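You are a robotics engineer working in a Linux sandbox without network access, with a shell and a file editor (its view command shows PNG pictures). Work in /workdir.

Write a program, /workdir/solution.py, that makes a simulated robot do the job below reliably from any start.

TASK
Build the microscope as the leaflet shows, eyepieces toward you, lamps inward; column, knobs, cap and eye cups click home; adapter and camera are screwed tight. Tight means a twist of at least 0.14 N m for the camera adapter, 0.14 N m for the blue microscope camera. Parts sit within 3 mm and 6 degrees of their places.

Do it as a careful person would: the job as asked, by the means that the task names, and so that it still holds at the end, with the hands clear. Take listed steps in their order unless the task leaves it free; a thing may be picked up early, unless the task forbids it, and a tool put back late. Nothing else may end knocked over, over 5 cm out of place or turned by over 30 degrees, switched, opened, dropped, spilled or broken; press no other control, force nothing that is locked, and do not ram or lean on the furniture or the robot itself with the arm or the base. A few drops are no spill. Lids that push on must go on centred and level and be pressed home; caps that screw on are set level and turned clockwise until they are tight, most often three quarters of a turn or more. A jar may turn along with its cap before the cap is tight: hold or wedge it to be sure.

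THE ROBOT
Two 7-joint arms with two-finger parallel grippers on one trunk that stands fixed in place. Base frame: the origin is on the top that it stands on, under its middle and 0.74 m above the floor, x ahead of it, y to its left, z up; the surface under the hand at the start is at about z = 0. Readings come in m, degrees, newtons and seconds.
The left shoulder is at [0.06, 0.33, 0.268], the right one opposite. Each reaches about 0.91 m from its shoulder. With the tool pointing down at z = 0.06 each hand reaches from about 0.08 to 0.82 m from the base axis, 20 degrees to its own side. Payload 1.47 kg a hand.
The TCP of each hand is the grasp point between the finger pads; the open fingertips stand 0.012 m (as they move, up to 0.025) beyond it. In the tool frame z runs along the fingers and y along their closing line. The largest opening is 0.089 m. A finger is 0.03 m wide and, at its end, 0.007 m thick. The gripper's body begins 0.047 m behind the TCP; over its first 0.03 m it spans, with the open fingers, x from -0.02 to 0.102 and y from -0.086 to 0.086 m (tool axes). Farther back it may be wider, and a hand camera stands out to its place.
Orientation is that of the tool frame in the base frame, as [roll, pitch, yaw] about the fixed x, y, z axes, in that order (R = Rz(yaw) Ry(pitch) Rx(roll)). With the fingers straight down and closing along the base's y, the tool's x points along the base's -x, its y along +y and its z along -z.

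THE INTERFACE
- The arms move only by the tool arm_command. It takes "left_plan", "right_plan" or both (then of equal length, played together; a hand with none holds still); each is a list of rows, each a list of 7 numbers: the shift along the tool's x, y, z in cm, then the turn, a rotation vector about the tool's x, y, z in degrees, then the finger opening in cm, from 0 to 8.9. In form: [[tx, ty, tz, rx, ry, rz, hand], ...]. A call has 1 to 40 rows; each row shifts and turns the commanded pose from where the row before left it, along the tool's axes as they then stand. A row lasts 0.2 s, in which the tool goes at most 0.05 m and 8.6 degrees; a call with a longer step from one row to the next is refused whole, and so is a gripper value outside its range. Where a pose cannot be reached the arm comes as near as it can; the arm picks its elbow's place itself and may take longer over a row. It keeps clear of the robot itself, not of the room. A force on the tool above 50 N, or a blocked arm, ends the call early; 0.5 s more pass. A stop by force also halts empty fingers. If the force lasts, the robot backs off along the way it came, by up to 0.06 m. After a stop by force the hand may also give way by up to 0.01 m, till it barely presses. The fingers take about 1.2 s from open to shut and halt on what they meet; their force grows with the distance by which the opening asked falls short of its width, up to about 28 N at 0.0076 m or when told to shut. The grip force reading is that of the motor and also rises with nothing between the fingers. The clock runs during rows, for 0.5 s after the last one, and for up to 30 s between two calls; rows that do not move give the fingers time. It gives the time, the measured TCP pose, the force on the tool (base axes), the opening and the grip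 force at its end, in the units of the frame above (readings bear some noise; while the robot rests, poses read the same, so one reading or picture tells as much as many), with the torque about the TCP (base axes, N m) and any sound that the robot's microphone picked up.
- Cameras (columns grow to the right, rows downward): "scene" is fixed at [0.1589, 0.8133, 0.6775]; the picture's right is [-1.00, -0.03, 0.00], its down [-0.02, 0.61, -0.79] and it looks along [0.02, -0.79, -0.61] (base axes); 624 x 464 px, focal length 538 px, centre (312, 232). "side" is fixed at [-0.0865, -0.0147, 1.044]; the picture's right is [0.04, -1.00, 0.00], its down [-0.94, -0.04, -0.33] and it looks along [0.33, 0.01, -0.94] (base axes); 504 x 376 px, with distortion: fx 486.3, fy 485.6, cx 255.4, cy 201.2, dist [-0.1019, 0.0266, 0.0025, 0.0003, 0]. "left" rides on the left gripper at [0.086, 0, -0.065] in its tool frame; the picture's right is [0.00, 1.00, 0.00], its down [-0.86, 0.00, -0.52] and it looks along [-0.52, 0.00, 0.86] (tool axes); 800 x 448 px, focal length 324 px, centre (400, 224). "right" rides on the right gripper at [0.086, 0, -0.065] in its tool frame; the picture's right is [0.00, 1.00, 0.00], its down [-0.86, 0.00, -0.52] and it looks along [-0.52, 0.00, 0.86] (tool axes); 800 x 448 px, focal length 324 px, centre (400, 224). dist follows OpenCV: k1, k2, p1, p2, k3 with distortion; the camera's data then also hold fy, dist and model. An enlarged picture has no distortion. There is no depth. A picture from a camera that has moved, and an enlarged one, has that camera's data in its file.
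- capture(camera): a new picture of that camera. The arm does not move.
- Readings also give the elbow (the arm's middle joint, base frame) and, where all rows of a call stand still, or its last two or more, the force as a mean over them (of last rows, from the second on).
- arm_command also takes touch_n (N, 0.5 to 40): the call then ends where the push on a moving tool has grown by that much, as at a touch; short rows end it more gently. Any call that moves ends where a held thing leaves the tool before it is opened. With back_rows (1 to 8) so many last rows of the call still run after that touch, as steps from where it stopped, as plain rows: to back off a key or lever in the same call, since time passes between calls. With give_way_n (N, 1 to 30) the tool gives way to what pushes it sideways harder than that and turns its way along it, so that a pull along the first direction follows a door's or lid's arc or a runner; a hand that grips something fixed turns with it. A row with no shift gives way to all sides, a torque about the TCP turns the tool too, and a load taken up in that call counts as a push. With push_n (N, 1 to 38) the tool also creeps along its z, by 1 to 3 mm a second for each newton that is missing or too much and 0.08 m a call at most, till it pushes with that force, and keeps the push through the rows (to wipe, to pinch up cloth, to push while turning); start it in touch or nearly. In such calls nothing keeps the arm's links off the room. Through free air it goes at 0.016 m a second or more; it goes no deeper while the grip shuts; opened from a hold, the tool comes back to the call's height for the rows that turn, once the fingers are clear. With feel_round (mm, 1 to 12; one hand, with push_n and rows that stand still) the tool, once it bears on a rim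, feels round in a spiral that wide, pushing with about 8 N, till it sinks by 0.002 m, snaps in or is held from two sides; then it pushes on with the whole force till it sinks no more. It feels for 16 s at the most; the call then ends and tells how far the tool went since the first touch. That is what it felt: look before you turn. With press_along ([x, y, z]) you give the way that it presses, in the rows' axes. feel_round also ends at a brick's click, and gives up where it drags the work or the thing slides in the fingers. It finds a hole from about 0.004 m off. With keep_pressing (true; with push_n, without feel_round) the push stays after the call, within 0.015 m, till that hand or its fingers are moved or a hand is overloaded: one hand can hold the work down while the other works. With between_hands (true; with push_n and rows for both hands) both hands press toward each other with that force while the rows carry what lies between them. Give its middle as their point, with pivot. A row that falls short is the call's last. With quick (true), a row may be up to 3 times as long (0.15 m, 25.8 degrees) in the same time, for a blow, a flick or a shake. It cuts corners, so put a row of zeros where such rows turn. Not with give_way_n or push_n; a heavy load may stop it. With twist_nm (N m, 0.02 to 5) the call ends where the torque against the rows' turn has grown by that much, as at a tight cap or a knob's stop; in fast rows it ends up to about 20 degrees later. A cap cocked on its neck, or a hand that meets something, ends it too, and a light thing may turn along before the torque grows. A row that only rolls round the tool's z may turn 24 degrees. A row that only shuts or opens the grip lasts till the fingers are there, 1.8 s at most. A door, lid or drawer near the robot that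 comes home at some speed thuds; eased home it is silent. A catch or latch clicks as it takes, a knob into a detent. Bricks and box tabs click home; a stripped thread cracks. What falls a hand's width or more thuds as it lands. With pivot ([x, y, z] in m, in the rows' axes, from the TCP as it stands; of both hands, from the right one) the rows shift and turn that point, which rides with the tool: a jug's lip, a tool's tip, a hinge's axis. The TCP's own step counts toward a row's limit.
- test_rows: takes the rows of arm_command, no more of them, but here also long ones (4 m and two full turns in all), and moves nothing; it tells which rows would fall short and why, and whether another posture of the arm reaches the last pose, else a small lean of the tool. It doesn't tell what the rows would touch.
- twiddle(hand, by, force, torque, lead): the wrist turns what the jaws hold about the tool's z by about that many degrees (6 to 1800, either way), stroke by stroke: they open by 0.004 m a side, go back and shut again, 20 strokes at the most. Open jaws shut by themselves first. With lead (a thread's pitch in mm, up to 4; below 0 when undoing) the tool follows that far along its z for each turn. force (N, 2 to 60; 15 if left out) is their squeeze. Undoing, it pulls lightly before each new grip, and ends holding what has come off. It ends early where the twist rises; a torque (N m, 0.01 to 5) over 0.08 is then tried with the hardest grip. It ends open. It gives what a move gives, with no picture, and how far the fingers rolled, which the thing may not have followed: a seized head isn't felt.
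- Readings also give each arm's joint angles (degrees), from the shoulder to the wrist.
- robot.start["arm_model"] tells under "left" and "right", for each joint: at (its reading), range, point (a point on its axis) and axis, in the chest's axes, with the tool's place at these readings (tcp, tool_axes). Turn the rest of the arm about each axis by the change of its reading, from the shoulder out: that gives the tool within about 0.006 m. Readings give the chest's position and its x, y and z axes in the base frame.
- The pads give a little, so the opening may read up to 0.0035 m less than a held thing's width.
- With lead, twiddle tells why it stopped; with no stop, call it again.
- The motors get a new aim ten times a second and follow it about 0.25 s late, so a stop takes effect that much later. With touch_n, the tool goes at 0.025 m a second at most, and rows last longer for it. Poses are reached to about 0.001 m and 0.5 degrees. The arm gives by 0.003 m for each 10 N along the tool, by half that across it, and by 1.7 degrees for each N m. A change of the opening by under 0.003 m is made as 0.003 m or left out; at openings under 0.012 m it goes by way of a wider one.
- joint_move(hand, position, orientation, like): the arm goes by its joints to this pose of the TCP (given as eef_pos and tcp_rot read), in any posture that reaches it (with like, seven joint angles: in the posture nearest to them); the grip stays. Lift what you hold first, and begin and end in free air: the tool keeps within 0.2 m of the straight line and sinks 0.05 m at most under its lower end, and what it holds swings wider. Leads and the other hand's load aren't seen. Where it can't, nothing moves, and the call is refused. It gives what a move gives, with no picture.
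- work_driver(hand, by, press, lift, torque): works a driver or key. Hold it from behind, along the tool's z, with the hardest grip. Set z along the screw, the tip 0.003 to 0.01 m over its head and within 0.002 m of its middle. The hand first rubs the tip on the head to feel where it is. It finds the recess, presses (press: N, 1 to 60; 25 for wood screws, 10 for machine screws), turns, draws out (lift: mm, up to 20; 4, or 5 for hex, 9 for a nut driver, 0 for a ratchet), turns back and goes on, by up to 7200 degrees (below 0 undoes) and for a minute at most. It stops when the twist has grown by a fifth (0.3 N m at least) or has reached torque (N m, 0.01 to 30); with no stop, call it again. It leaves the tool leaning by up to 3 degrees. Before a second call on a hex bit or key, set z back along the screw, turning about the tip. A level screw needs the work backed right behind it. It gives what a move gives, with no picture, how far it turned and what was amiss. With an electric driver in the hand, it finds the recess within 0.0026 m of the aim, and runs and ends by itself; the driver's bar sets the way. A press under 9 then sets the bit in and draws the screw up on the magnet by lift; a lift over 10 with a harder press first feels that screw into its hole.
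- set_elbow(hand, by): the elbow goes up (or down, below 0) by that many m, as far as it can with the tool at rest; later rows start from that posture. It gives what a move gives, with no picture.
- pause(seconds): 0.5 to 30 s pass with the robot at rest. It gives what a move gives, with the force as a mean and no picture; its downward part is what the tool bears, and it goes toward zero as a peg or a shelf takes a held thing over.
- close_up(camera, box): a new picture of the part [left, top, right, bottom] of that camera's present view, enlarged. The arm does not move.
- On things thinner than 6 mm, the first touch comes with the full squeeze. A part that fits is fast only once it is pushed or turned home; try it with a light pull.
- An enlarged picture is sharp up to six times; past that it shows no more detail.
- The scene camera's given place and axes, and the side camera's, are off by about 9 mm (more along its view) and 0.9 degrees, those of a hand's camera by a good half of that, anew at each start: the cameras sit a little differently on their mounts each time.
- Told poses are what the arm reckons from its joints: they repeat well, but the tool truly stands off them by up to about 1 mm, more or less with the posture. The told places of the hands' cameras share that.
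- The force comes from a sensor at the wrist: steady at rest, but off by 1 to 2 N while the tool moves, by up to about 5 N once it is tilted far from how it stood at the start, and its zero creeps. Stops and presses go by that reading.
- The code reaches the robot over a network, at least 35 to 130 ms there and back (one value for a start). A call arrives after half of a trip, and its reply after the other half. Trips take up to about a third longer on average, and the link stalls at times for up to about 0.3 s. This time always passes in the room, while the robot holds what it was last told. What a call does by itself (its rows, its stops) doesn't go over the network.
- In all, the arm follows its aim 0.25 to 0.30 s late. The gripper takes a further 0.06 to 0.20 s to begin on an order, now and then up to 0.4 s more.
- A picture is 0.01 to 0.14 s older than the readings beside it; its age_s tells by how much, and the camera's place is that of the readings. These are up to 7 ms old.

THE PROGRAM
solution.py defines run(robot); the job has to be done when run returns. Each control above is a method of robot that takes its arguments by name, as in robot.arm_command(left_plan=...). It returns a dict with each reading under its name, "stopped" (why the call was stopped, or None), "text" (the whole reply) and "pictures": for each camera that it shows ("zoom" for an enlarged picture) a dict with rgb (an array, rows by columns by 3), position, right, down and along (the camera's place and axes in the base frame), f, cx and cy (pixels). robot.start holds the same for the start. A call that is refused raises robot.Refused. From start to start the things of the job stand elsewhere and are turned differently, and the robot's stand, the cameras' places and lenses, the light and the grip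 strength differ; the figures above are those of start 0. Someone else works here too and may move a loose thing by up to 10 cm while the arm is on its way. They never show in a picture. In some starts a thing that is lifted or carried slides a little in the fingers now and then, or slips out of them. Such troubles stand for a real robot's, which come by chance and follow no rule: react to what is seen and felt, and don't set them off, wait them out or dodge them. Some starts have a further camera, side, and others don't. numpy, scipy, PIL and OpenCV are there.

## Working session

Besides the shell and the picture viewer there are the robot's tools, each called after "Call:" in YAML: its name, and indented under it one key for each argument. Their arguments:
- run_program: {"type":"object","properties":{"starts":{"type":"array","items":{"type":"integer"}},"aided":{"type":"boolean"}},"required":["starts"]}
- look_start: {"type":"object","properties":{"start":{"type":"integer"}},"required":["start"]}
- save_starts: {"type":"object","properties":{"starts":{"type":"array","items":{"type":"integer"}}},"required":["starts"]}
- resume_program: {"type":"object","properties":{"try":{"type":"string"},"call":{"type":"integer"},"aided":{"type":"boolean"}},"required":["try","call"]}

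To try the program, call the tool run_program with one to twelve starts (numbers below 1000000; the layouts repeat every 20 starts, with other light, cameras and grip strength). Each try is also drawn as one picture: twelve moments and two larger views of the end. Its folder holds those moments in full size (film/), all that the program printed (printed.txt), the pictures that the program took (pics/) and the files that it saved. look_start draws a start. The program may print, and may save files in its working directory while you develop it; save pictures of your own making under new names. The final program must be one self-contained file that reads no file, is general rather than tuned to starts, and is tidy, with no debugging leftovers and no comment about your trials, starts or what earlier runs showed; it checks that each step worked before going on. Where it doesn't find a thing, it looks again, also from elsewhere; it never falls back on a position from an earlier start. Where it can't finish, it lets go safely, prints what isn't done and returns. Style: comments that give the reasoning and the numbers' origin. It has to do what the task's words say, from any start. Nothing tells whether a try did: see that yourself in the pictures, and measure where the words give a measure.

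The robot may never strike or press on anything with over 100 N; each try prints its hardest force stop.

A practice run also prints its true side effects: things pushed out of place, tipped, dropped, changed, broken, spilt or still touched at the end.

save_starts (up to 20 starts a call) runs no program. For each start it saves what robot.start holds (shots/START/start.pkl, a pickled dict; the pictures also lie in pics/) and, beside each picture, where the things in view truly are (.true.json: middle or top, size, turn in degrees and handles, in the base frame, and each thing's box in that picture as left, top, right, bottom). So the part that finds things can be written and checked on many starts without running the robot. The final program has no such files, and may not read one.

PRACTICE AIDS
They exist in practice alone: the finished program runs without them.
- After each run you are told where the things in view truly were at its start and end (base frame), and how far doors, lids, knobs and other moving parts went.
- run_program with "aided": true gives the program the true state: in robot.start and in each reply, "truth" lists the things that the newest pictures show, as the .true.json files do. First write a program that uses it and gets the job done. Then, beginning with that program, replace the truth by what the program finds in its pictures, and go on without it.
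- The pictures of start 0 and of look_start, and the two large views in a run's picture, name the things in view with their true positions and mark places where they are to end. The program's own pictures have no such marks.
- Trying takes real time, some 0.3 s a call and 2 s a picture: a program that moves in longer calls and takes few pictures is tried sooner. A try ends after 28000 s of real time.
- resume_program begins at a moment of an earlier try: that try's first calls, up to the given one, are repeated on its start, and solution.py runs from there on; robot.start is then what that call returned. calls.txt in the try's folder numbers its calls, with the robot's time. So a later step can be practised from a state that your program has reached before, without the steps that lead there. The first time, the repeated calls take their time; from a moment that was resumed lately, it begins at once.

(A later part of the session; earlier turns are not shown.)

Call:
run_program:
  starts: [0,3,8,18,14,1]

```text
start 0: the program ran to its end; ended at 50 s after 34 calls; force stops 0; side effects: none; picture: runs/015_start0/film.png
truly, at the start (base frame, m): stage plate middle [0.199, 0.269, 0.009], turned -99.0 degrees; stage clip middle [0.203, 0.335, 0.019], turned -90.0 degrees; stage clip middle [0.203, 0.39, 0.019], turned -90.0 degrees; spot lamp middle [0.272, -0.158, 0.045], turned -90.0 degrees; spot lamp middle [0.272, -0.224, 0.045], turned -90.0 degrees; height spacer middle [0.272, 0.239, 0.025], turned -91.0 degrees; focus arm middle [0.34, 0.314, 0.026], turned -90.0 degrees; objective lens middle [0.381, -0.056, 0.03], turned -87.0 degrees; microscope head middle [0.379, -0.178, 0.056], turned -90.0 degrees; eyepiece middle [0.198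, -0.148, 0.03], turned -90.0 degrees; eyepiece middle [0.198, -0.214, 0.03], turned -90.0 degrees; microscope column middle [0.37, 0.402, 0.093], turned -90.0 degrees; focus knob middle [0.19, -0.075, 0.021], turned 0.0 degrees; focus knob middle [0.256, -0.065, 0.021], turned 0.0 degrees; column cap middle [0.348, 0.223, 0.011], turned -83.0 degrees; rubber eye cup middle [0.209, -0.273, 0.013], turned -88.0 degrees
truly, at the end (base frame, m): stage plate middle [0.199, 0.269, 0.009], turned -99.0 degrees; stage clip middle [0.203, 0.335, 0.019], turned -90.0 degrees; stage clip middle [0.203, 0.39, 0.019], turned -90.0 degrees; spot lamp middle [0.272, -0.158, 0.045], turned -90.0 degrees; spot lamp middle [0.272, -0.224, 0.045], turned -90.0 degrees; height spacer middle [0.272, 0.239, 0.025], turned -91.0 degrees; focus arm middle [0.34, 0.314, 0.026], turned -90.0 degrees; objective lens middle [0.381, -0.056, 0.03], turned -87.0 degrees; microscope head middle [0.379, -0.178, 0.056], turned -90.0 degrees; eyepiece middle [0.198, -0.148, 0.03], turned -90.0 degrees; eyepiece middle [0.198, -0.214, 0.03], turned -90.0 degrees; microscope column middle [0.37, 0.402, 0.093], turned -90.0 degrees; focus knob middle [0.19, -0.075, 0.021], turned 0.0 degrees; focus knob middle [0.256, -0.065, 0.021], turned 0.0 degrees; column cap middle [0.348, 0.223, 0.011], turned -83.0 degrees; rubber eye cup middle [0.209, -0.273, 0.013], turned -88.0 degrees
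5 -0.13  0.2 ] F [-0.1  0.1  0.1] M [-0.01, -0.01, 0.0] w 88.9 0.2 q [-49. -20.  -1. 117.  -0.  83.   0.]
19 swung 0 0 None 0.3 t 31.7 p d[-0.4  -0.03 -0.48  0.06  0.17 -0.1 ] F [ 0.6  0.1 -0.8] M [-0.08, 0.09, -0.05] w 88.9 0.1 q [ 16. -24.  22. 132. -17.  89. 128.]
19 s t 31.7 p d[-0.4  -0.03 -0.48  0.06  0.17 -0.1 ] F [ 0.6  0.1 -0.8] M [-0.08, 0.09, -0.05] w 88.9 0.1 q [ 16. -24.  22. 132. -17.  89. 128.]
['stopped', 'text', 'clock', 'left_eef_pos', 'left_tcp_rot', 'left_contact_force', 'left_mean force', 'left_moment', 'left_gripper_width', 'left_finger_force', 'left_joint angles', 'left_elbow', 'right_eef_pos', 'right_tcp_rot', 'right_contact_force', 'right_mean force', 'right_moment', 'right_gripper_width', 'right_finger_force', 'right_joint angles', 'right_elbow', "right joints allow a turn about the tool's z of", 'chest position', 'chest axes', 'pictures'] []
21 s t 33.7 p d[-0.47 -0.47  0.14 -0.04 -0.09  0.05] F [ 0.8  0.  -0.9] M [-0.07, 0.09, -0.06] w 88.9 0.0 q [ 21. -11.  37. 118. -10.  97. 147.]
['stopped', 'text', 'clock', 'left_eef_pos', 'left_tcp_rot', 'left_contact_force', 'left_mean force', 'left_moment', 'left_gripper_width', 'left_finger_force', 'left_joint angles', 'left_elbow', 'right_eef_pos', 'right_tcp_rot', 'right_contact_force', 'right_mean force', 'right_moment', 'right_gripper_width', 'right_finger_force', 'right_joint angles', 'right_elbow', "right joints allow a turn about the tool's z of", 'chest position', 'chest axes', 'pictures'] []
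23 s t 35.8 p d[ 0.47  0.71  0.36 -0.04  0.    0.  ] F [ 0.6  0.2 -0.9] M [-0.1, 0.06, -0.04] w 88.9 0.0 q [ 31.  24.  40.  82. -26. 109. 161.]
25 swung 0 0 None 0.5 t 43.0 p d[ 0.52  0.02  0.24  0.02 -0.1   0.2 ] F [ 0.  -0.1 -0.1] M [0.01, 0.0, 0.0] w 88.9 0.0 q [  50.    2.   11.  114.   -0.   64. -129.]
25 c t 43.0 p [290.52  90.02 235.24] F [ 0.  -0.1 -0.1] M [0.01, 0.0, 0.0] w 88.9 0.0 q [  50.    2.   11.  114.   -0.   64. -129.]
      # 28 arm_command ['right hand out of reach, approached as far as the arm can: row 6 (row 6: joint 7 at its end (1 is at the shoul']
28 c t 46.5 p [291.12  89.48 235.22] F [-0.1 -0.3 -0.1] M [0.04, -0.01, -0.01] w 50.0 0.1 q [   9.  100.  131.  107.  -89.  132. -175.]
      # 31 arm_command ['right hand out of reach, approached as far as the arm can: row 1 (row 1: joint 7 at its end (1 is at the shoul']
31 c t 47.6 p [290.72  89.32 235.09] F [ 0.  -0.1 -0.1] M [0.01, 0.0, 0.0] w 19.9 0.1 q [   9.  100.  131.  107.  -89.  132. -175.]
real 31.864666223526

start 3: the program ran to its end; ended at 50 s after 34 calls; force stops 0; side effects: none; picture: runs/015_start3/film.png
truly, at the start (base frame, m): stage plate middle [0.203, 0.263, 0.009], turned -75.0 degrees; stage clip middle [0.203, 0.335, 0.019], turned -90.0 degrees; stage clip middle [0.203, 0.39, 0.019], turned -90.0 degrees; spot lamp middle [0.272, -0.158, 0.045], turned -90.0 degrees; spot lamp middle [0.272, -0.224, 0.045], turned -90.0 degrees; height spacer middle [0.307, 0.234, 0.025], turned -103.0 degrees; focus arm middle [0.34, 0.314, 0.026], turned -90.0 degrees; objective lens middle [0.39, -0.073, 0.03], turned -91.0 degrees; microscope head middle [0.379, -0.178, 0.056], turned -90.0 degrees; eyepiece middle [0.198, -0.148, 0.03], turned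 -90.0 degrees; eyepiece middle [0.198, -0.214, 0.03], turned -90.0 degrees; microscope column middle [0.37, 0.402, 0.093], turned -90.0 degrees; focus knob middle [0.19, -0.075, 0.021], turned 0.0 degrees; focus knob middle [0.256, -0.065, 0.021], turned 0.0 degrees; column cap middle [0.374, 0.231, 0.011], turned -101.0 degrees; rubber eye cup middle [0.198, -0.292, 0.013], turned -90.0 degrees
truly, at the end (base frame, m): stage plate middle [0.203, 0.263, 0.009], turned -75.0 degrees; stage clip middle [0.203, 0.335, 0.019], turned -90.0 degrees; stage clip middle [0.203, 0.39, 0.019], turned -90.0 degrees; spot lamp middle [0.272, -0.158, 0.045], turned -90.0 degrees; spot lamp middle [0.272, -0.224, 0.045], turned -90.0 degrees; height spacer middle [0.307, 0.234, 0.025], turned -103.0 degrees; focus arm middle [0.34, 0.314, 0.026], turned -90.0 degrees; objective lens middle [0.39, -0.073, 0.03], turned -91.0 degrees; microscope head middle [0.379, -0.178, 0.056], turned -90.0 degrees; eyepiece middle [0.198, -0.148, 0.03], turned -90.0 degrees; eyepiece middle [0.198, -0.214, 0.03], turned -90.0 degrees; microscope column middle [0.37, 0.402, 0.093], turned -90.0 degrees; focus knob middle [0.19, -0.075, 0.021], turned 0.0 degrees; focus knob middle [0.256, -0.065, 0.021], turned 0.0 degrees; column cap middle [0.374, 0.231, 0.011], turned -101.0 degrees; rubber eye cup middle [0.198, -0.292, 0.013], turned -90.0 degrees
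9 -0.06 -0.08 -0.1 ] F [0.5 0.1 0.1] M [-0.01, 0.06, 0.01] w 88.8 0.0 q [-49. -20.  -2. 116.  -0.  83.  -0.]
19 swung 0 0 None 0.4 t 31.3 p d[ 0.1   0.67 -0.58  0.06 -0.17  0.1 ] F [-0.1 -0.4 -0.5] M [0.02, 0.0, 0.02] w 88.8 0.0 q [ 16. -24.  22. 132. -17.  89. 128.]
19 s t 31.3 p d[ 0.1   0.67 -0.58  0.06 -0.17  0.1 ] F [-0.1 -0.4 -0.5] M [0.02, 0.0, 0.02] w 88.8 0.0 q [ 16. -24.  22. 132. -17.  89. 128.]
['stopped', 'text', 'clock', 'left_eef_pos', 'left_tcp_rot', 'left_contact_force', 'left_mean force', 'left_moment', 'left_gripper_width', 'left_finger_force', 'left_joint angles', 'left_elbow', 'right_eef_pos', 'right_tcp_rot', 'right_contact_force', 'right_mean force', 'right_moment', 'right_gripper_width', 'right_finger_force', 'right_joint angles', 'right_elbow', "right joints allow a turn about the tool's z of", 'chest position', 'chest axes', 'pictures'] []
21 s t 33.2 p d[-0.02 -0.76  0.14  0.06  0.17 -0.2 ] F [-0.1  0.1  0.1] M [0.0, 0.0, 0.03] w 88.8 0.0 q [ 21. -11.  36. 118. -10.  97. 146.]
['stopped', 'text', 'clock', 'left_eef_pos', 'left_tcp_rot', 'left_contact_force', 'left_mean force', 'left_moment', 'left_gripper_width', 'left_finger_force', 'left_joint angles', 'left_elbow', 'right_eef_pos', 'right_tcp_rot', 'right_contact_force', 'right_mean force', 'right_moment', 'right_gripper_width', 'right_finger_force', 'right_joint angles', 'right_elbow', "right joints allow a turn about the tool's z of", 'chest position', 'chest axes', 'pictures'] []
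23 s t 35.2 p d[-0.04  0.27  0.25 -0.04 -0.    0.  ] F [ 0.  -0.2 -0.3] M [0.01, 0.01, 0.02] w 88.8 0.2 q [ 31.  24.  40.  82. -25. 109. 161.]
25 swung 0 0 None 0.5 t 42.3 p d[ 0.73 -0.6   0.03 -0.28 -0.15 -0.  ] F [ 0.   0.1 -0.4] M [-0.01, 0.02, 0.0] w 88.8 0.1 q [  47.    2.   15.  114.   -1.   65. -128.]
25 c t 42.3 p [290.73  89.4  235.03] F [ 0.   0.1 -0.4] M [-0.01, 0.02, 0.0] w 88.8 0.1 q [  47.    2.   15.  114.   -1.   65. -128.]
      # 28 arm_command ['right hand out of reach, approached as far as the arm can: row 6 (row 6: joint 7 at its end (1 is at the shoul']
28 c t 45.8 p [290.98  89.94 234.4 ] F [-0.1  0.  -0.5] M [-0.01, 0.01, 0.01] w 50.0 0.1 q [   9.  100.  131.  106.  -89.  132. -175.]
      # 31 arm_command ['right hand out of reach, approached as far as the arm can: row 1 (row 1: joint 7 at its end (1 is at the shoul']
31 c t 47.5 p [290.47  90.2  234.38] F [-0.2 -0.1 -0.3] M [0.01, -0.02, 0.01] w 19.9 0.0 q [   9.  100.  131.  106.  -89.  132. -175.]
real 32.99052858352661

start 8: the program ran to its end; ended at 49 s after 34 calls; force stops 0; side effects: none; picture: runs/015_start8/film.png
truly, at the start (base frame, m): stage plate middle [0.211, 0.248, 0.009], turned -92.0 degrees; stage clip middle [0.203, 0.335, 0.019], turned -90.0 degrees; stage clip middle [0.203, 0.39, 0.019], turned -90.0 degrees; spot lamp middle [0.272, -0.158, 0.045], turned -90.0 degrees; spot lamp middle [0.272, -0.224, 0.045], turned -90.0 degrees; height spacer middle [0.297, 0.225, 0.025], turned -84.0 degrees; focus arm middle [0.34, 0.314, 0.026], turned -90.0 degrees; objective lens middle [0.389, -0.077, 0.03], turned -94.0 degrees; microscope head middle [0.379, -0.178, 0.056], turned -90.0 degrees; eyepiece middle [0.198, -0.148, 0.03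], turned -90.0 degrees; eyepiece middle [0.198, -0.214, 0.03], turned -90.0 degrees; microscope column middle [0.37, 0.402, 0.093], turned -90.0 degrees; focus knob middle [0.19, -0.075, 0.021], turned 0.0 degrees; focus knob middle [0.256, -0.065, 0.021], turned 0.0 degrees; column cap middle [0.374, 0.244, 0.011], turned -67.0 degrees; rubber eye cup middle [0.202, -0.277, 0.013], turned -96.0 degrees
truly, at the end (base frame, m): stage plate middle [0.211, 0.248, 0.009], turned -92.0 degrees; stage clip middle [0.203, 0.335, 0.019], turned -90.0 degrees; stage clip middle [0.203, 0.39, 0.019], turned -90.0 degrees; spot lamp middle [0.272, -0.158, 0.045], turned -90.0 degrees; spot lamp middle [0.272, -0.224, 0.045], turned -90.0 degrees; height spacer middle [0.297, 0.225, 0.025], turned -84.0 degrees; focus arm middle [0.34, 0.314, 0.026], turned -90.0 degrees; objective lens middle [0.389, -0.077, 0.03], turned -94.0 degrees; microscope head middle [0.379, -0.178, 0.056], turned -90.0 degrees; eyepiece middle [0.198, -0.148, 0.03], turned -90.0 degrees; eyepiece middle [0.198, -0.214, 0.03], turned -90.0 degrees; microscope column middle [0.37, 0.402, 0.093], turned -90.0 degrees; focus knob middle [0.19, -0.075, 0.021], turned 0.0 degrees; focus knob middle [0.256, -0.065, 0.021], turned 0.0 degrees; column cap middle [0.374, 0.244, 0.011], turned -67.0 degrees; rubber eye cup middle [0.202, -0.277, 0.013], turned -96.0 degrees
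0.12 -0.06 -0.08  0.1 ] F [0.1 0.  0. ] M [0.0, 0.02, 0.0] w 88.7 0.0 q [-50. -20.  -1. 117.  -0.  83.  -0.]
19 swung 0 0 None 0.3 t 30.9 p d[ 0.   -0.03 -0.58 -0.14  0.   -0.1 ] F [-0.2  0.5  0.2] M [-0.04, -0.04, 0.02] w 88.7 0.1 q [ 16. -24.  21. 132. -17.  89. 128.]
19 s t 30.9 p d[ 0.   -0.03 -0.58 -0.14  0.   -0.1 ] F [-0.2  0.5  0.2] M [-0.04, -0.04, 0.02] w 88.7 0.1 q [ 16. -24.  21. 132. -17.  89. 128.]
['stopped', 'text', 'clock', 'left_eef_pos', 'left_tcp_rot', 'left_contact_force', 'left_mean force', 'left_moment', 'left_gripper_width', 'left_finger_force', 'left_joint angles', 'left_elbow', 'right_eef_pos', 'right_tcp_rot', 'right_contact_force', 'right_mean force', 'right_moment', 'right_gripper_width', 'right_finger_force', 'right_joint angles', 'right_elbow', "right joints allow a turn about the tool's z of", 'chest position', 'chest axes', 'pictures'] []
21 s t 32.8 p d[-0.54  0.01  0.83 -0.04  0.09 -0.05] F [-0.2 -0.1  0.3] M [0.04, -0.03, 0.01] w 88.7 0.0 q [ 21. -11.  36. 118. -10.  97. 147.]
['stopped', 'text', 'clock', 'left_eef_pos', 'left_tcp_rot', 'left_contact_force', 'left_mean force', 'left_moment', 'left_gripper_width', 'left_finger_force', 'left_joint angles', 'left_elbow', 'right_eef_pos', 'right_tcp_rot', 'right_contact_force', 'right_mean force', 'right_moment', 'right_gripper_width', 'right_finger_force', 'right_joint angles', 'right_elbow', "right joints allow a turn about the tool's z of", 'chest position', 'chest axes', 'pictures'] []
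23 s t 34.8 p d[ 0.31  0.15  0.46 -0.14  0.09 -0.05] F [0.  0.6 0.2] M [-0.05, -0.01, 0.01] w 88.7 0.1 q [ 31.  24.  40.  82. -25. 109. 161.]
25 swung 0 0 None 0.5 t 41.8 p d[-0.63  0.28 -0.12 -0.   -0.    0.2 ] F [0.1 0.  0. ] M [0.01, 0.02, 0.0] w 88.7 0.1 q [  48.    2.   13.  114.   -0.   64. -129.]
25 c t 41.8 p [289.37  90.28 234.88] F [0.1 0.  0. ] M [0.01, 0.02, 0.0] w 88.7 0.1 q [  48.    2.   13.  114.   -0.   64. -129.]
      # 28 arm_command ['right hand out of reach, approached as far as the arm can: row 6 (row 6: joint 7 at its end (1 is at the shoul']
28 c t 45.2 p [289.58  90.11 234.55] F [-0.1  0.5  0. ] M [-0.08, -0.02, 0.0] w 50.0 0.1 q [   9.  100.  131.  106.  -89.  132. -175.]
      # 31 arm_command ['right hand out of reach, approached as far as the arm can: row 1 (row 1: joint 7 at its end (1 is at the shoul']
31 c t 46.8 p [289.36  90.15 234.4 ] F [ 0.1  0.4 -0.2] M [-0.07, 0.01, 0.0] w 19.9 0.0 q [   9.  100.  131.  106.  -89.  132. -175.]
real 29.797171354293823

start 18: the program ran to its end; ended at 50 s after 34 calls; force stops 0; side effects: none; picture: runs/015_start18/film.png
truly, at the start (base frame, m): stage plate middle [0.205, 0.25, 0.009], turned -90.0 degrees; stage clip middle [0.203, 0.335, 0.019], turned -90.0 degrees; stage clip middle [0.203, 0.39, 0.019], turned -90.0 degrees; spot lamp middle [0.272, -0.158, 0.045], turned -90.0 degrees; spot lamp middle [0.272, -0.224, 0.045], turned -90.0 degrees; height spacer middle [0.273, 0.231, 0.025], turned -76.0 degrees; focus arm middle [0.34, 0.314, 0.026], turned -90.0 degrees; objective lens middle [0.38, -0.057, 0.03], turned -88.0 degrees; microscope head middle [0.379, -0.178, 0.056], turned -90.0 degrees; eyepiece middle [0.198, -0.148, 0.03], turned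 -90.0 degrees; eyepiece middle [0.198, -0.214, 0.03], turned -90.0 degrees; microscope column middle [0.37, 0.402, 0.093], turned -90.0 degrees; focus knob middle [0.19, -0.075, 0.021], turned 0.0 degrees; focus knob middle [0.256, -0.065, 0.021], turned 0.0 degrees; column cap middle [0.374, 0.232, 0.011], turned -95.0 degrees; rubber eye cup middle [0.211, -0.28, 0.013], turned -104.0 degrees
truly, at the end (base frame, m): stage plate middle [0.205, 0.25, 0.009], turned -90.0 degrees; stage clip middle [0.203, 0.335, 0.019], turned -90.0 degrees; stage clip middle [0.203, 0.39, 0.019], turned -90.0 degrees; spot lamp middle [0.272, -0.158, 0.045], turned -90.0 degrees; spot lamp middle [0.272, -0.224, 0.045], turned -90.0 degrees; height spacer middle [0.273, 0.231, 0.025], turned -76.0 degrees; focus arm middle [0.34, 0.314, 0.026], turned -90.0 degrees; objective lens middle [0.38, -0.057, 0.03], turned -88.0 degrees; microscope head middle [0.379, -0.178, 0.056], turned -90.0 degrees; eyepiece middle [0.198, -0.148, 0.03], turned -90.0 degrees; eyepiece middle [0.198, -0.214, 0.03], turned -90.0 degrees; microscope column middle [0.37, 0.402, 0.093], turned -90.0 degrees; focus knob middle [0.19, -0.075, 0.021], turned 0.0 degrees; focus knob middle [0.256, -0.065, 0.021], turned 0.0 degrees; column cap middle [0.374, 0.232, 0.011], turned -95.0 degrees; rubber eye cup middle [0.211, -0.28, 0.013], turned -104.0 degrees
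5] F [ 0.2  0.3 -0.2] M [-0.07, 0.03, -0.02] w 88.8 0.1 q [ 16. -24.  22. 132. -17.  89. 128.]
      # 21 arm_command ['head pan, tilt: [8.6, 60.5]']
['stopped', 'text', 'clock', 'left_eef_pos', 'left_tcp_rot', 'left_contact_force', 'left_mean force', 'left_moment', 'left_gripper_width', 'left_finger_force', 'left_joint angles', 'left_elbow', 'right_eef_pos', 'right_tcp_rot', 'right_contact_force', 'right_mean force', 'right_moment', 'right_gripper_width', 'right_finger_force', 'right_joint angles', 'right_elbow', "right joints allow a turn about the tool's z of", 'chest position', 'chest axes', 'head pan, tilt', 'pictures'] []
21 s t 33.3 p d[-0.67  0.58  0.05 -0.04  0.17 -0.  ] F [0.5 0.  0.4] M [0.01, 0.05, -0.04] w 88.8 0.0 q [ 21. -11.  37. 118. -10.  97. 147.]
      # 23 arm_command ['head pan, tilt: [8.6, 60.5]']
['stopped', 'text', 'clock', 'left_eef_pos', 'left_tcp_rot', 'left_contact_force', 'left_mean force', 'left_moment', 'left_gripper_width', 'left_finger_force', 'left_joint angles', 'left_elbow', 'right_eef_pos', 'right_tcp_rot', 'right_contact_force', 'right_mean force', 'right_moment', 'right_gripper_width', 'right_finger_force', 'right_joint angles', 'right_elbow', "right joints allow a turn about the tool's z of", 'chest position', 'chest axes', 'head pan, tilt', 'pictures'] []
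23 s t 35.3 p d[ 0.26 -0.48  0.98  0.26 -0.34  0.01] F [-0.1  0.1  0. ] M [-0.02, -0.02, 0.0] w 88.8 0.0 q [ 31.  24.  40.  83. -25. 108. 161.]
      # 25 joint_move ['head pan, tilt: [8.6, 60.5]']
25 swung 0 0 None 0.4 t 42.4 p d[ 1.13 -0.38  0.44 -0.   -0.    0.1 ] F [-0.1  0.4  0.5] M [-0.06, -0.01, -0.01] w 88.8 0.1 q [  46.    2.   15.  114.   -0.   65. -128.]
25 c t 42.4 p [291.13  89.62 235.44] F [-0.1  0.4  0.5] M [-0.06, -0.01, -0.01] w 88.8 0.1 q [  46.    2.   15.  114.   -0.   65. -128.]
      # 28 arm_command ['right hand out of reach, approached as far as the arm can: row 6 (row 6: joint 7 at its end (1 is at the shoul', 'head pan, tilt: [8.6, 60.5]']
28 c t 45.9 p [291.1   89.21 234.89] F [0.3 0.2 0. ] M [-0.03, 0.04, 0.0] w 50.2 0.0 q [   9.  100.  131.  107.  -89.  132. -175.]
      # 31 arm_command ['right hand out of reach, approached as far as the arm can: row 1 (row 1: joint 7 at its end (1 is at the shoul', 'head pan, tilt: [8.6, 60.5]']
31 c t 47.6 p [290.68  89.48 234.75] F [0.1 0.  0.3] M [0.0, 0.02, 0.0] w 20.1 0.0 q [   9.  100.  131.  107.  -89.  132. -175.]
      # 34 arm_command ['head pan, tilt: [8.6, 60.5]']
real 30.587377786636353

start 14: the program ran to its end; ended at 50 s after 34 calls; force stops 0; side effects: none; picture: runs/015_start14/film.png
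truly, at the start (base frame, m): stage plate middle [0.198, 0.257, 0.009], turned -96.0 degrees; stage clip middle [0.203, 0.335, 0.019], turned -90.0 degrees; stage clip middle [0.203, 0.39, 0.019], turned -90.0 degrees; spot lamp middle [0.272, -0.158, 0.045], turned -90.0 degrees; spot lamp middle [0.272, -0.224, 0.045], turned -90.0 degrees; height spacer middle [0.311, 0.232, 0.025], turned -101.0 degrees; focus arm middle [0.34, 0.314, 0.026], turned -90.0 degrees; objective lens middle [0.383, -0.068, 0.03], turned -91.0 degrees; microscope head middle [0.379, -0.178, 0.056], turned -90.0 degrees; eyepiece middle [0.198, -0.148, 0.03], turned -90.0 degrees; eyepiece middle [0.198, -0.214, 0.03], turned -90.0 degrees; microscope column middle [0.37, 0.402, 0.093], turned -90.0 degrees; focus knob middle [0.19, -0.075, 0.021], turned 0.0 degrees; focus knob middle [0.256, -0.065, 0.021], turned 0.0 degrees; column cap middle [0.385, 0.235, 0.011], turned -68.0 degrees; rubber eye cup middle [0.214, -0.267, 0.013], turned -95.0 degrees
truly, at the end (base frame, m): stage plate middle [0.198, 0.257, 0.009], turned -96.0 degrees; stage clip middle [0.203, 0.335, 0.019], turned -90.0 degrees; stage clip middle [0.203, 0.39, 0.019], turned -90.0 degrees; spot lamp middle [0.272, -0.158, 0.045], turned -90.0 degrees; spot lamp middle [0.272, -0.224, 0.045], turned -90.0 degrees; height spacer middle [0.311, 0.232, 0.025], turned -101.0 degrees; focus arm middle [0.34, 0.314, 0.026], turned -90.0 degrees; objective lens middle [0.383, -0.068, 0.03], turned -91.0 degrees; microscope head middle [0.379, -0.178, 0.056], turned -90.0 degrees; eyepiece middle [0.198, -0.148, 0.03], turned -90.0 degrees; eyepiece middle [0.198, -0.214, 0.03], turned -90.0 degrees; microscope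 column middle [0.37, 0.402, 0.093], turned -90.0 degrees; focus knob middle [0.19, -0.075, 0.021], turned 0.0 degrees; focus knob middle [0.256, -0.065, 0.021], turned 0.0 degrees; column cap middle [0.385, 0.235, 0.011], turned -68.0 degrees; rubber eye cup middle [0.214, -0.267, 0.013], turned -95.0 degrees
 -0.08  0.  ] F [ 0.2 -0.2  0.2] M [0.03, 0.03, 0.0] w 88.3 0.1 q [-50. -20.  -1. 117.  -0.  83.  -0.]
19 swung 0 0 None 0.2 t 31.7 p d[ 0.5   0.07  0.22 -0.04  0.09  0.25] F [-0.1  0.3 -0.9] M [-0.1, -0.02, 0.02] w 88.8 0.1 q [ 16. -24.  22. 132. -17.  89. 127.]
19 s t 31.7 p d[ 0.5   0.07  0.22 -0.04  0.09  0.25] F [-0.1  0.3 -0.9] M [-0.1, -0.02, 0.02] w 88.8 0.1 q [ 16. -24.  22. 132. -17.  89. 127.]
['stopped', 'text', 'clock', 'left_eef_pos', 'left_tcp_rot', 'left_contact_force', 'left_mean force', 'left_moment', 'left_gripper_width', 'left_finger_force', 'left_joint angles', 'left_elbow', 'right_eef_pos', 'right_tcp_rot', 'right_contact_force', 'right_mean force', 'right_moment', 'right_gripper_width', 'right_finger_force', 'right_joint angles', 'right_elbow', "right joints allow a turn about the tool's z of", 'chest position', 'chest axes', 'pictures'] []
21 s t 33.7 p d[-0.35  0.34 -0.49 -0.14  0.   -0.3 ] F [-0.4  0.1 -1. ] M [-0.09, -0.05, 0.04] w 88.8 0.0 q [ 21. -11.  37. 118. -10.  97. 147.]
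['stopped', 'text', 'clock', 'left_eef_pos', 'left_tcp_rot', 'left_contact_force', 'left_mean force', 'left_moment', 'left_gripper_width', 'left_finger_force', 'left_joint angles', 'left_elbow', 'right_eef_pos', 'right_tcp_rot', 'right_contact_force', 'right_mean force', 'right_moment', 'right_gripper_width', 'right_finger_force', 'right_joint angles', 'right_elbow', "right joints allow a turn about the tool's z of", 'chest position', 'chest axes', 'pictures'] []
23 s t 35.7 p d[ 0.3   0.26  1.15 -0.04 -0.    0.1 ] F [-0.4  0.1 -0.8] M [-0.07, -0.06, 0.03] w 88.8 0.1 q [ 31.  24.  40.  82. -26. 109. 161.]
25 swung 0 0 None 0.5 t 42.8 p d[ 0.45  0.12  0.25 -0.12  0.08  0.1 ] F [ 0.1 -0.1  0. ] M [0.02, 0.01, 0.0] w 88.8 0.1 q [  48.    2.   13.  114.   -0.   65. -128.]
25 c t 42.8 p [290.45  90.12 235.25] F [ 0.1 -0.1  0. ] M [0.02, 0.01, 0.0] w 88.8 0.1 q [  48.    2.   13.  114.   -0.   65. -128.]
      # 28 arm_command ['right hand out of reach, approached as far as the arm can: row 6 (row 6: joint 7 at its end (1 is at the shoul']
28 c t 46.2 p [291.45  89.88 235.21] F [ 0.  -0.1  0.3] M [0.01, 0.0, -0.01] w 49.9 0.1 q [   9.  100.  131.  107.  -89.  132. -175.]
      # 31 arm_command ['right hand out of reach, approached as far as the arm can: row 1 (row 1: joint 7 at its end (1 is at the shoul']
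31 c t 47.9 p [290.96  89.84 235.  ] F [ 0.  -0.1  0.1] M [0.02, -0.01, 0.0] w 19.9 0.1 q [   9.  100.  131.  107.  -89.  132. -175.]
real 33.09918022155762

start 1: the program ran to its end; ended at 48 s after 34 calls; force stops 0; side effects: none; picture: runs/015_start1/film.png
truly, at the start (base frame, m): stage plate middle [0.211, 0.248, 0.009], turned -90.0 degrees; stage clip middle [0.203, 0.335, 0.019], turned -90.0 degrees; stage clip middle [0.203, 0.39, 0.019], turned -90.0 degrees; spot lamp middle [0.272, -0.158, 0.045], turned -90.0 degrees; spot lamp middle [0.272, -0.224, 0.045], turned -90.0 degrees; height spacer middle [0.283, 0.237, 0.025], turned -74.0 degrees; focus arm middle [0.34, 0.314, 0.026], turned -90.0 degrees; objective lens middle [0.381, -0.051, 0.03], turned -90.0 degrees; microscope head middle [0.379, -0.178, 0.056], turned -90.0 degrees; eyepiece middle [0.198, -0.148, 0.03], turned -90.0 degrees; eyepiece middle [0.198, -0.214, 0.03], turned -90.0 degrees; microscope column middle [0.37, 0.402, 0.093], turned -90.0 degrees; focus knob middle [0.19, -0.075, 0.021], turned 0.0 degrees; focus knob middle [0.256, -0.065, 0.021], turned 0.0 degrees; column cap middle [0.364, 0.221, 0.011], turned -92.0 degrees; rubber eye cup middle [0.217, -0.287, 0.013], turned -93.0 degrees
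truly, at the end (base frame, m): stage plate middle [0.211, 0.248, 0.009], turned -90.0 degrees; stage clip middle [0.203, 0.335, 0.019], turned -90.0 degrees; stage clip middle [0.203, 0.39, 0.019], turned -90.0 degrees; spot lamp middle [0.272, -0.158, 0.045], turned -90.0 degrees; spot lamp middle [0.272, -0.224, 0.045], turned -90.0 degrees; height spacer middle [0.283, 0.237, 0.025], turned -74.0 degrees; focus arm middle [0.34, 0.314, 0.026], turned -90.0 degrees; objective lens middle [0.381, -0.051, 0.03], turned -90.0 degrees; microscope head middle [0.379, -0.178, 0.056], turned -90.0 degrees; eyepiece middle [0.198, -0.148, 0.03], turned -90.0 degrees; eyepiece middle [0.198, -0.214, 0.03], turned -90.0 degrees; microscope column middle [0.37, 0.402, 0.093], turned -90.0 degrees; focus knob middle [0.19, -0.075, 0.021], turned 0.0 degrees; focus knob middle [0.256, -0.065, 0.021], turned 0.0 degrees; column cap middle [0.364, 0.221, 0.011], turned -92.0 degrees; rubber eye cup middle [0.217, -0.287, 0.013], turned -93.0 degrees
  0.14  0.01  0.3 ] F [0.2 0.1 0. ] M [0.0, 0.04, -0.01] w 88.8 0.0 q [-49. -20.  -1. 117.  -0.  83.   0.]
19 swung 0 0 None 0.3 t 30.1 p d[-0.2  -0.43  0.32  0.06 -0.17 -0.1 ] F [0.2 0.4 0. ] M [-0.05, 0.02, -0.02] w 88.8 0.1 q [ 16. -24.  22. 132. -17.  89. 128.]
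19 s t 30.1 p d[-0.2  -0.43  0.32  0.06 -0.17 -0.1 ] F [0.2 0.4 0. ] M [-0.05, 0.02, -0.02] w 88.8 0.1 q [ 16. -24.  22. 132. -17.  89. 128.]
['stopped', 'text', 'clock', 'left_eef_pos', 'left_tcp_rot', 'left_contact_force', 'left_mean force', 'left_moment', 'left_gripper_width', 'left_finger_force', 'left_joint angles', 'left_elbow', 'right_eef_pos', 'right_tcp_rot', 'right_contact_force', 'right_mean force', 'right_moment', 'right_gripper_width', 'right_finger_force', 'right_joint angles', 'right_elbow', "right joints allow a turn about the tool's z of", 'chest position', 'chest axes', 'pictures'] []
21 s t 32.0 p d[ 0.1   0.48 -0.35 -0.14  0.26 -0.06] F [0.  0.5 0.1] M [-0.05, -0.01, -0.01] w 88.8 0.1 q [ 21. -11.  37. 118. -10.  97. 147.]
['stopped', 'text', 'clock', 'left_eef_pos', 'left_tcp_rot', 'left_contact_force', 'left_mean force', 'left_moment', 'left_gripper_width', 'left_finger_force', 'left_joint angles', 'left_elbow', 'right_eef_pos', 'right_tcp_rot', 'right_contact_force', 'right_mean force', 'right_moment', 'right_gripper_width', 'right_finger_force', 'right_joint angles', 'right_elbow', "right joints allow a turn about the tool's z of", 'chest position', 'chest axes', 'pictures'] []
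23 s t 33.9 p d[-0.11  0.38  0.18 -0.04 -0.17  0.  ] F [0.  0.6 0.2] M [-0.06, -0.02, 0.0] w 88.8 0.0 q [ 31.  24.  40.  83. -25. 109. 161.]
25 swung 0 0 None 0.5 t 40.8 p d[ 0.33  0.07  0.71  0.02 -0.1  -0.  ] F [-0.2  0.2 -0.1] M [-0.02, -0.02, 0.01] w 88.8 0.1 q [  48.    2.   14.  114.   -0.   64. -128.]
25 c t 40.8 p [290.33  90.07 235.71] F [-0.2  0.2 -0.1] M [-0.02, -0.02, 0.01] w 88.8 0.1 q [  48.    2.   14.  114.   -0.   64. -128.]
      # 28 arm_command ['right hand out of reach, approached as far as the arm can: row 6 (row 6: joint 7 at its end (1 is at the shoul']
28 c t 44.0 p [291.55  89.63 234.54] F [ 0.4 -0.2 -0.1] M [0.03, 0.02, 0.01] w 50.0 0.0 q [   9.  100.  131.  107.  -89.  132. -175.]
      # 31 arm_command ['right hand out of reach, approached as far as the arm can: row 1 (row 1: joint 7 at its end (1 is at the shoul']
31 c t 45.5 p [290.3   90.18 234.64] F [ 0.5  0.  -0.3] M [0.0, 0.07, 0.01] w 20.0 0.1 q [   9.  100.  131.  107.  -89.  132. -175.]
real 31.687440395355225
```

```bash
cd /workdir; cut -c1-400 runs/015_start0/printed.txt; ls -l --time-style=full-iso runs/015*/printed.txt runs/015*/ls0.png; grep real runs/015*/printed.txt
```

```text
1 swung 0 0 None 0.3 t 4.3 p d[ 0.3 -0.2  0.   0.   0.1  0. ] F [-0.1 -0.1 -0.1] M [0.01, -0.02, 0.0] w 88.9 0.1 q [ -5. -19.   0. 108.   0.  91.  -5.]
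2 swung 0 0 None 0.5 t 10.7 p d[-0.4   0.03  0.02 -0.16  0.09  0.05] F [-0.1 -0.2  0.1] M [0.01, 0.0, 0.0] w 88.9 0.0 q [ 22. -36.   1. 143. -28.  86. 118.]
2 s t 10.7 p d[-0.4   0.03  0.02 -0.16  0.09  0.05] F [-0.1 -0.2  0.1] M [0.01, 0.0, 0.0] w 88.9 0.0 q [ 22. -36.   1. 143. -28.  86. 118.]
['stopped', 'text', 'clock', 'left_eef_pos', 'left_tcp_rot', 'left_contact_force', 'left_mean force', 'left_moment', 'left_gripper_width', 'left_finger_force', 'left_joint angles', 'left_elbow', 'right_eef_pos', 'right_tcp_rot', 'right_contact_force', 'right_mean force', 'right_moment', 'right_gripper_width', 'right_finger_force', 'right_joint angles', 'right_elbow', "left joints allow a turn abou
4 s t 12.7 p d[-0.28  0.26 -0.38  0.14 -0.09 -0.15] F [0.2 0.  0.4] M [-0.03, 0.04, 0.01] w 88.9 0.1 q [ 30. -30.  17. 137. -14.  94. 134.]
['stopped', 'text', 'clock', 'left_eef_pos', 'left_tcp_rot', 'left_contact_force', 'left_mean force', 'left_moment', 'left_gripper_width', 'left_finger_force', 'left_joint angles', 'left_elbow', 'right_eef_pos', 'right_tcp_rot', 'right_contact_force', 'right_mean force', 'right_moment', 'right_gripper_width', 'right_finger_force', 'right_joint angles', 'right_elbow', "left joints allow a turn abou
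6 s t 14.7 p d[ 0.84  0.01 -0.17  0.14 -0.09 -0.15] F [0.3 0.2 0.1] M [-0.04, 0.04, 0.03] w 88.9 0.0 q [ 29.  -1.  26. 110. -17.  97. 146.]
8 swung 0 0 None 0.2 t 16.6 p d[-0.21  0.06 -0.48 -0.06  0.13 -0.2 ] F [ 0.3 -0.1  0.4] M [0.01, 0.06, 0.01] w 88.9 0.1 q [ 44. -27.   2. 142.   1.  66. 115.]
8 c t 16.6 p [289.79  90.06 234.52] F [ 0.3 -0.1  0.4] M [0.01, 0.06, 0.01] w 88.9 0.1 q [ 44. -27.   2. 142.   1.  66. 115.]
11 c t 19.1 p [290.19  89.86 235.06] F [0.3 0.1 0.1] M [0.0, 0.05, 0.02] w 50.0 0.0 q [ 66. -29. -18. 141.  -9.  66.   4.]
14 c t 21.6 p [290.15  89.93 234.52] F [ 0.  -0.2  0.4] M [0.04, 0.0, 0.0] w 19.9 0.0 q [  92.  -36.  -38.  141.  -23.   70. -103.]
real 33.576974868774414
18 swung 0 0 None 0.3 t 27.9 p d[ 0.64  0.32 -0.07  0.15 -0.13  0.2 ] F [-0.1  0.1  0.1] M [-0.01, -0.01, 0.0] w 88.9 0.2 q [-49. -20.  -1. 117.  -0.  83.   0.]
19 swung 0 0 None 0.3 t 31.7 p d[-0.4  -0.03 -0.48  0.06  0.17 -0.1 ] F [ 0.6  0.1 -0.8] M [-0.08, 0.09, -0.05] w 88.9 0.1 q [ 16. -24.  22. 132. -17.  89. 128.]
19 s t 31.7 p d[-0.4  -0.03 -0.48  0.06  0.17 -0.1 ] F [ 0.6  0.1 -0.8] M [-0.08, 0.09, -0.05] w 88.9 0.1 q [ 16. -24.  22. 132. -17.  89. 128.]
['stopped', 'text', 'clock', 'left_eef_pos', 'left_tcp_rot', 'left_contact_force', 'left_mean force', 'left_moment', 'left_gripper_width', 'left_finger_force', 'left_joint angles', 'left_elbow', 'right_eef_pos', 'right_tcp_rot', 'right_contact_force', 'right_mean force', 'right_moment', 'right_gripper_width', 'right_finger_force', 'right_joint angles', 'right_elbow', "right joints allow a turn abo
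21 s t 33.7 p d[-0.47 -0.47  0.14 -0.04 -0.09  0.05] F [ 0.8  0.  -0.9] M [-0.07, 0.09, -0.06] w 88.9 0.0 q [ 21. -11.  37. 118. -10.  97. 147.]
['stopped', 'text', 'clock', 'left_eef_pos', 'left_tcp_rot', 'left_contact_force', 'left_mean force', 'left_moment', 'left_gripper_width', 'left_finger_force', 'left_joint angles', 'left_elbow', 'right_eef_pos', 'right_tcp_rot', 'right_contact_force', 'right_mean force', 'right_moment', 'right_gripper_width', 'right_finger_force', 'right_joint angles', 'right_elbow', "right joints allow a turn abo
23 s t 35.8 p d[ 0.47  0.71  0.36 -0.04  0.    0.  ] F [ 0.6  0.2 -0.9] M [-0.1, 0.06, -0.04] w 88.9 0.0 q [ 31.  24.  40.  82. -26. 109. 161.]
25 swung 0 0 None 0.5 t 43.0 p d[ 0.52  0.02  0.24  0.02 -0.1   0.2 ] F [ 0.  -0.1 -0.1] M [0.01, 0.0, 0.0] w 88.9 0.0 q [  50.    2.   11.  114.   -0.   64. -129.]
25 c t 43.0 p [290.52  90.02 235.24] F [ 0.  -0.1 -0.1] M [0.01, 0.0, 0.0] w 88.9 0.0 q [  50.    2.   11.  114.   -0.   64. -129.]
      # 28 arm_command ['right hand out of reach, approached as far as the arm can: row 6 (row 6: joint 7 at its end (1 is at the shoul']
28 c t 46.5 p [291.12  89.48 235.22] F [-0.1 -0.3 -0.1] M [0.04, -0.01, -0.01] w 50.0 0.1 q [   9.  100.  131.  107.  -89.  132. -175.]
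      # 31 arm_command ['right hand out of reach, approached as far as the arm can: row 1 (row 1: joint 7 at its end (1 is at the shoul']
31 c t 47.6 p [290.72  89.32 235.09] F [ 0.  -0.1 -0.1] M [0.01, 0.0, 0.0] w 19.9 0.1 q [   9.  100.  131.  107.  -89.  132. -175.]
real 31.864666223526
-rw-r--r-- 1 agent agent 551766 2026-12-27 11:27:04.051712550 +0000 runs/015_start0/ls0.png
-rw-r--r-- 1 agent agent   4782 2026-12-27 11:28:04.619709830 +0000 runs/015_start0/printed.txt
-rw-r--r-- 1 agent agent 367705 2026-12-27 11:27:04.243712542 +0000 runs/015_start1/ls0.png
-rw-r--r-- 1 agent agent   4789 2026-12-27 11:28:03.947709861 +0000 runs/015_start1/printed.txt
-rw-r--r-- 1 agent agent 448406 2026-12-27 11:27:05.083712504 +0000 runs/015_start14/ls0.png
-rw-r--r-- 1 agent agent   4801 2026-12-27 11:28:12.211709489 +0000 runs/015_start14/printed.txt
-rw-r--r-- 1 agent agent 425028 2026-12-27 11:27:35.111711156 +0000 runs/015_start18/ls0.png
-rw-r--r-- 1 agent agent   5684 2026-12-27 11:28:31.175708638 +0000 runs/015_start18/printed.txt
-rw-r--r-- 1 agent agent 441416 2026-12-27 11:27:03.719712565 +0000 runs/015_start3/ls0.png
-rw-r--r-- 1 agent agent   4794 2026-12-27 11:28:05.815709777 +0000 runs/015_start3/printed.txt
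-rw-r--r-- 1 agent agent 453039 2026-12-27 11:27:34.503711183 +0000 runs/015_start8/ls0.png
-rw-r--r-- 1 agent agent   4779 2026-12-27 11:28:28.882176102 +0000 runs/015_start8/printed.txt
runs/015_start0/printed.txt:real 33.576974868774414
runs/015_start0/printed.txt:real 31.864666223526
runs/015_start1/printed.txt:real 32.021867990493774
runs/015_start1/printed.txt:real 31.687440395355225
runs/015_start14/printed.txt:real 39.61592745780945
runs/015_start14/printed.txt:real 33.09918022155762
runs/015_start18/printed.txt:real 28.743347883224487
runs/015_start18/printed.txt:real 30.587377786636353
runs/015_start3/printed.txt:real 33.31956696510315
runs/015_start3/printed.txt:real 32.99052858352661
runs/015_start8/printed.txt:real 28.428149461746216
runs/015_start8/printed.txt:real 29.797171354293823
```

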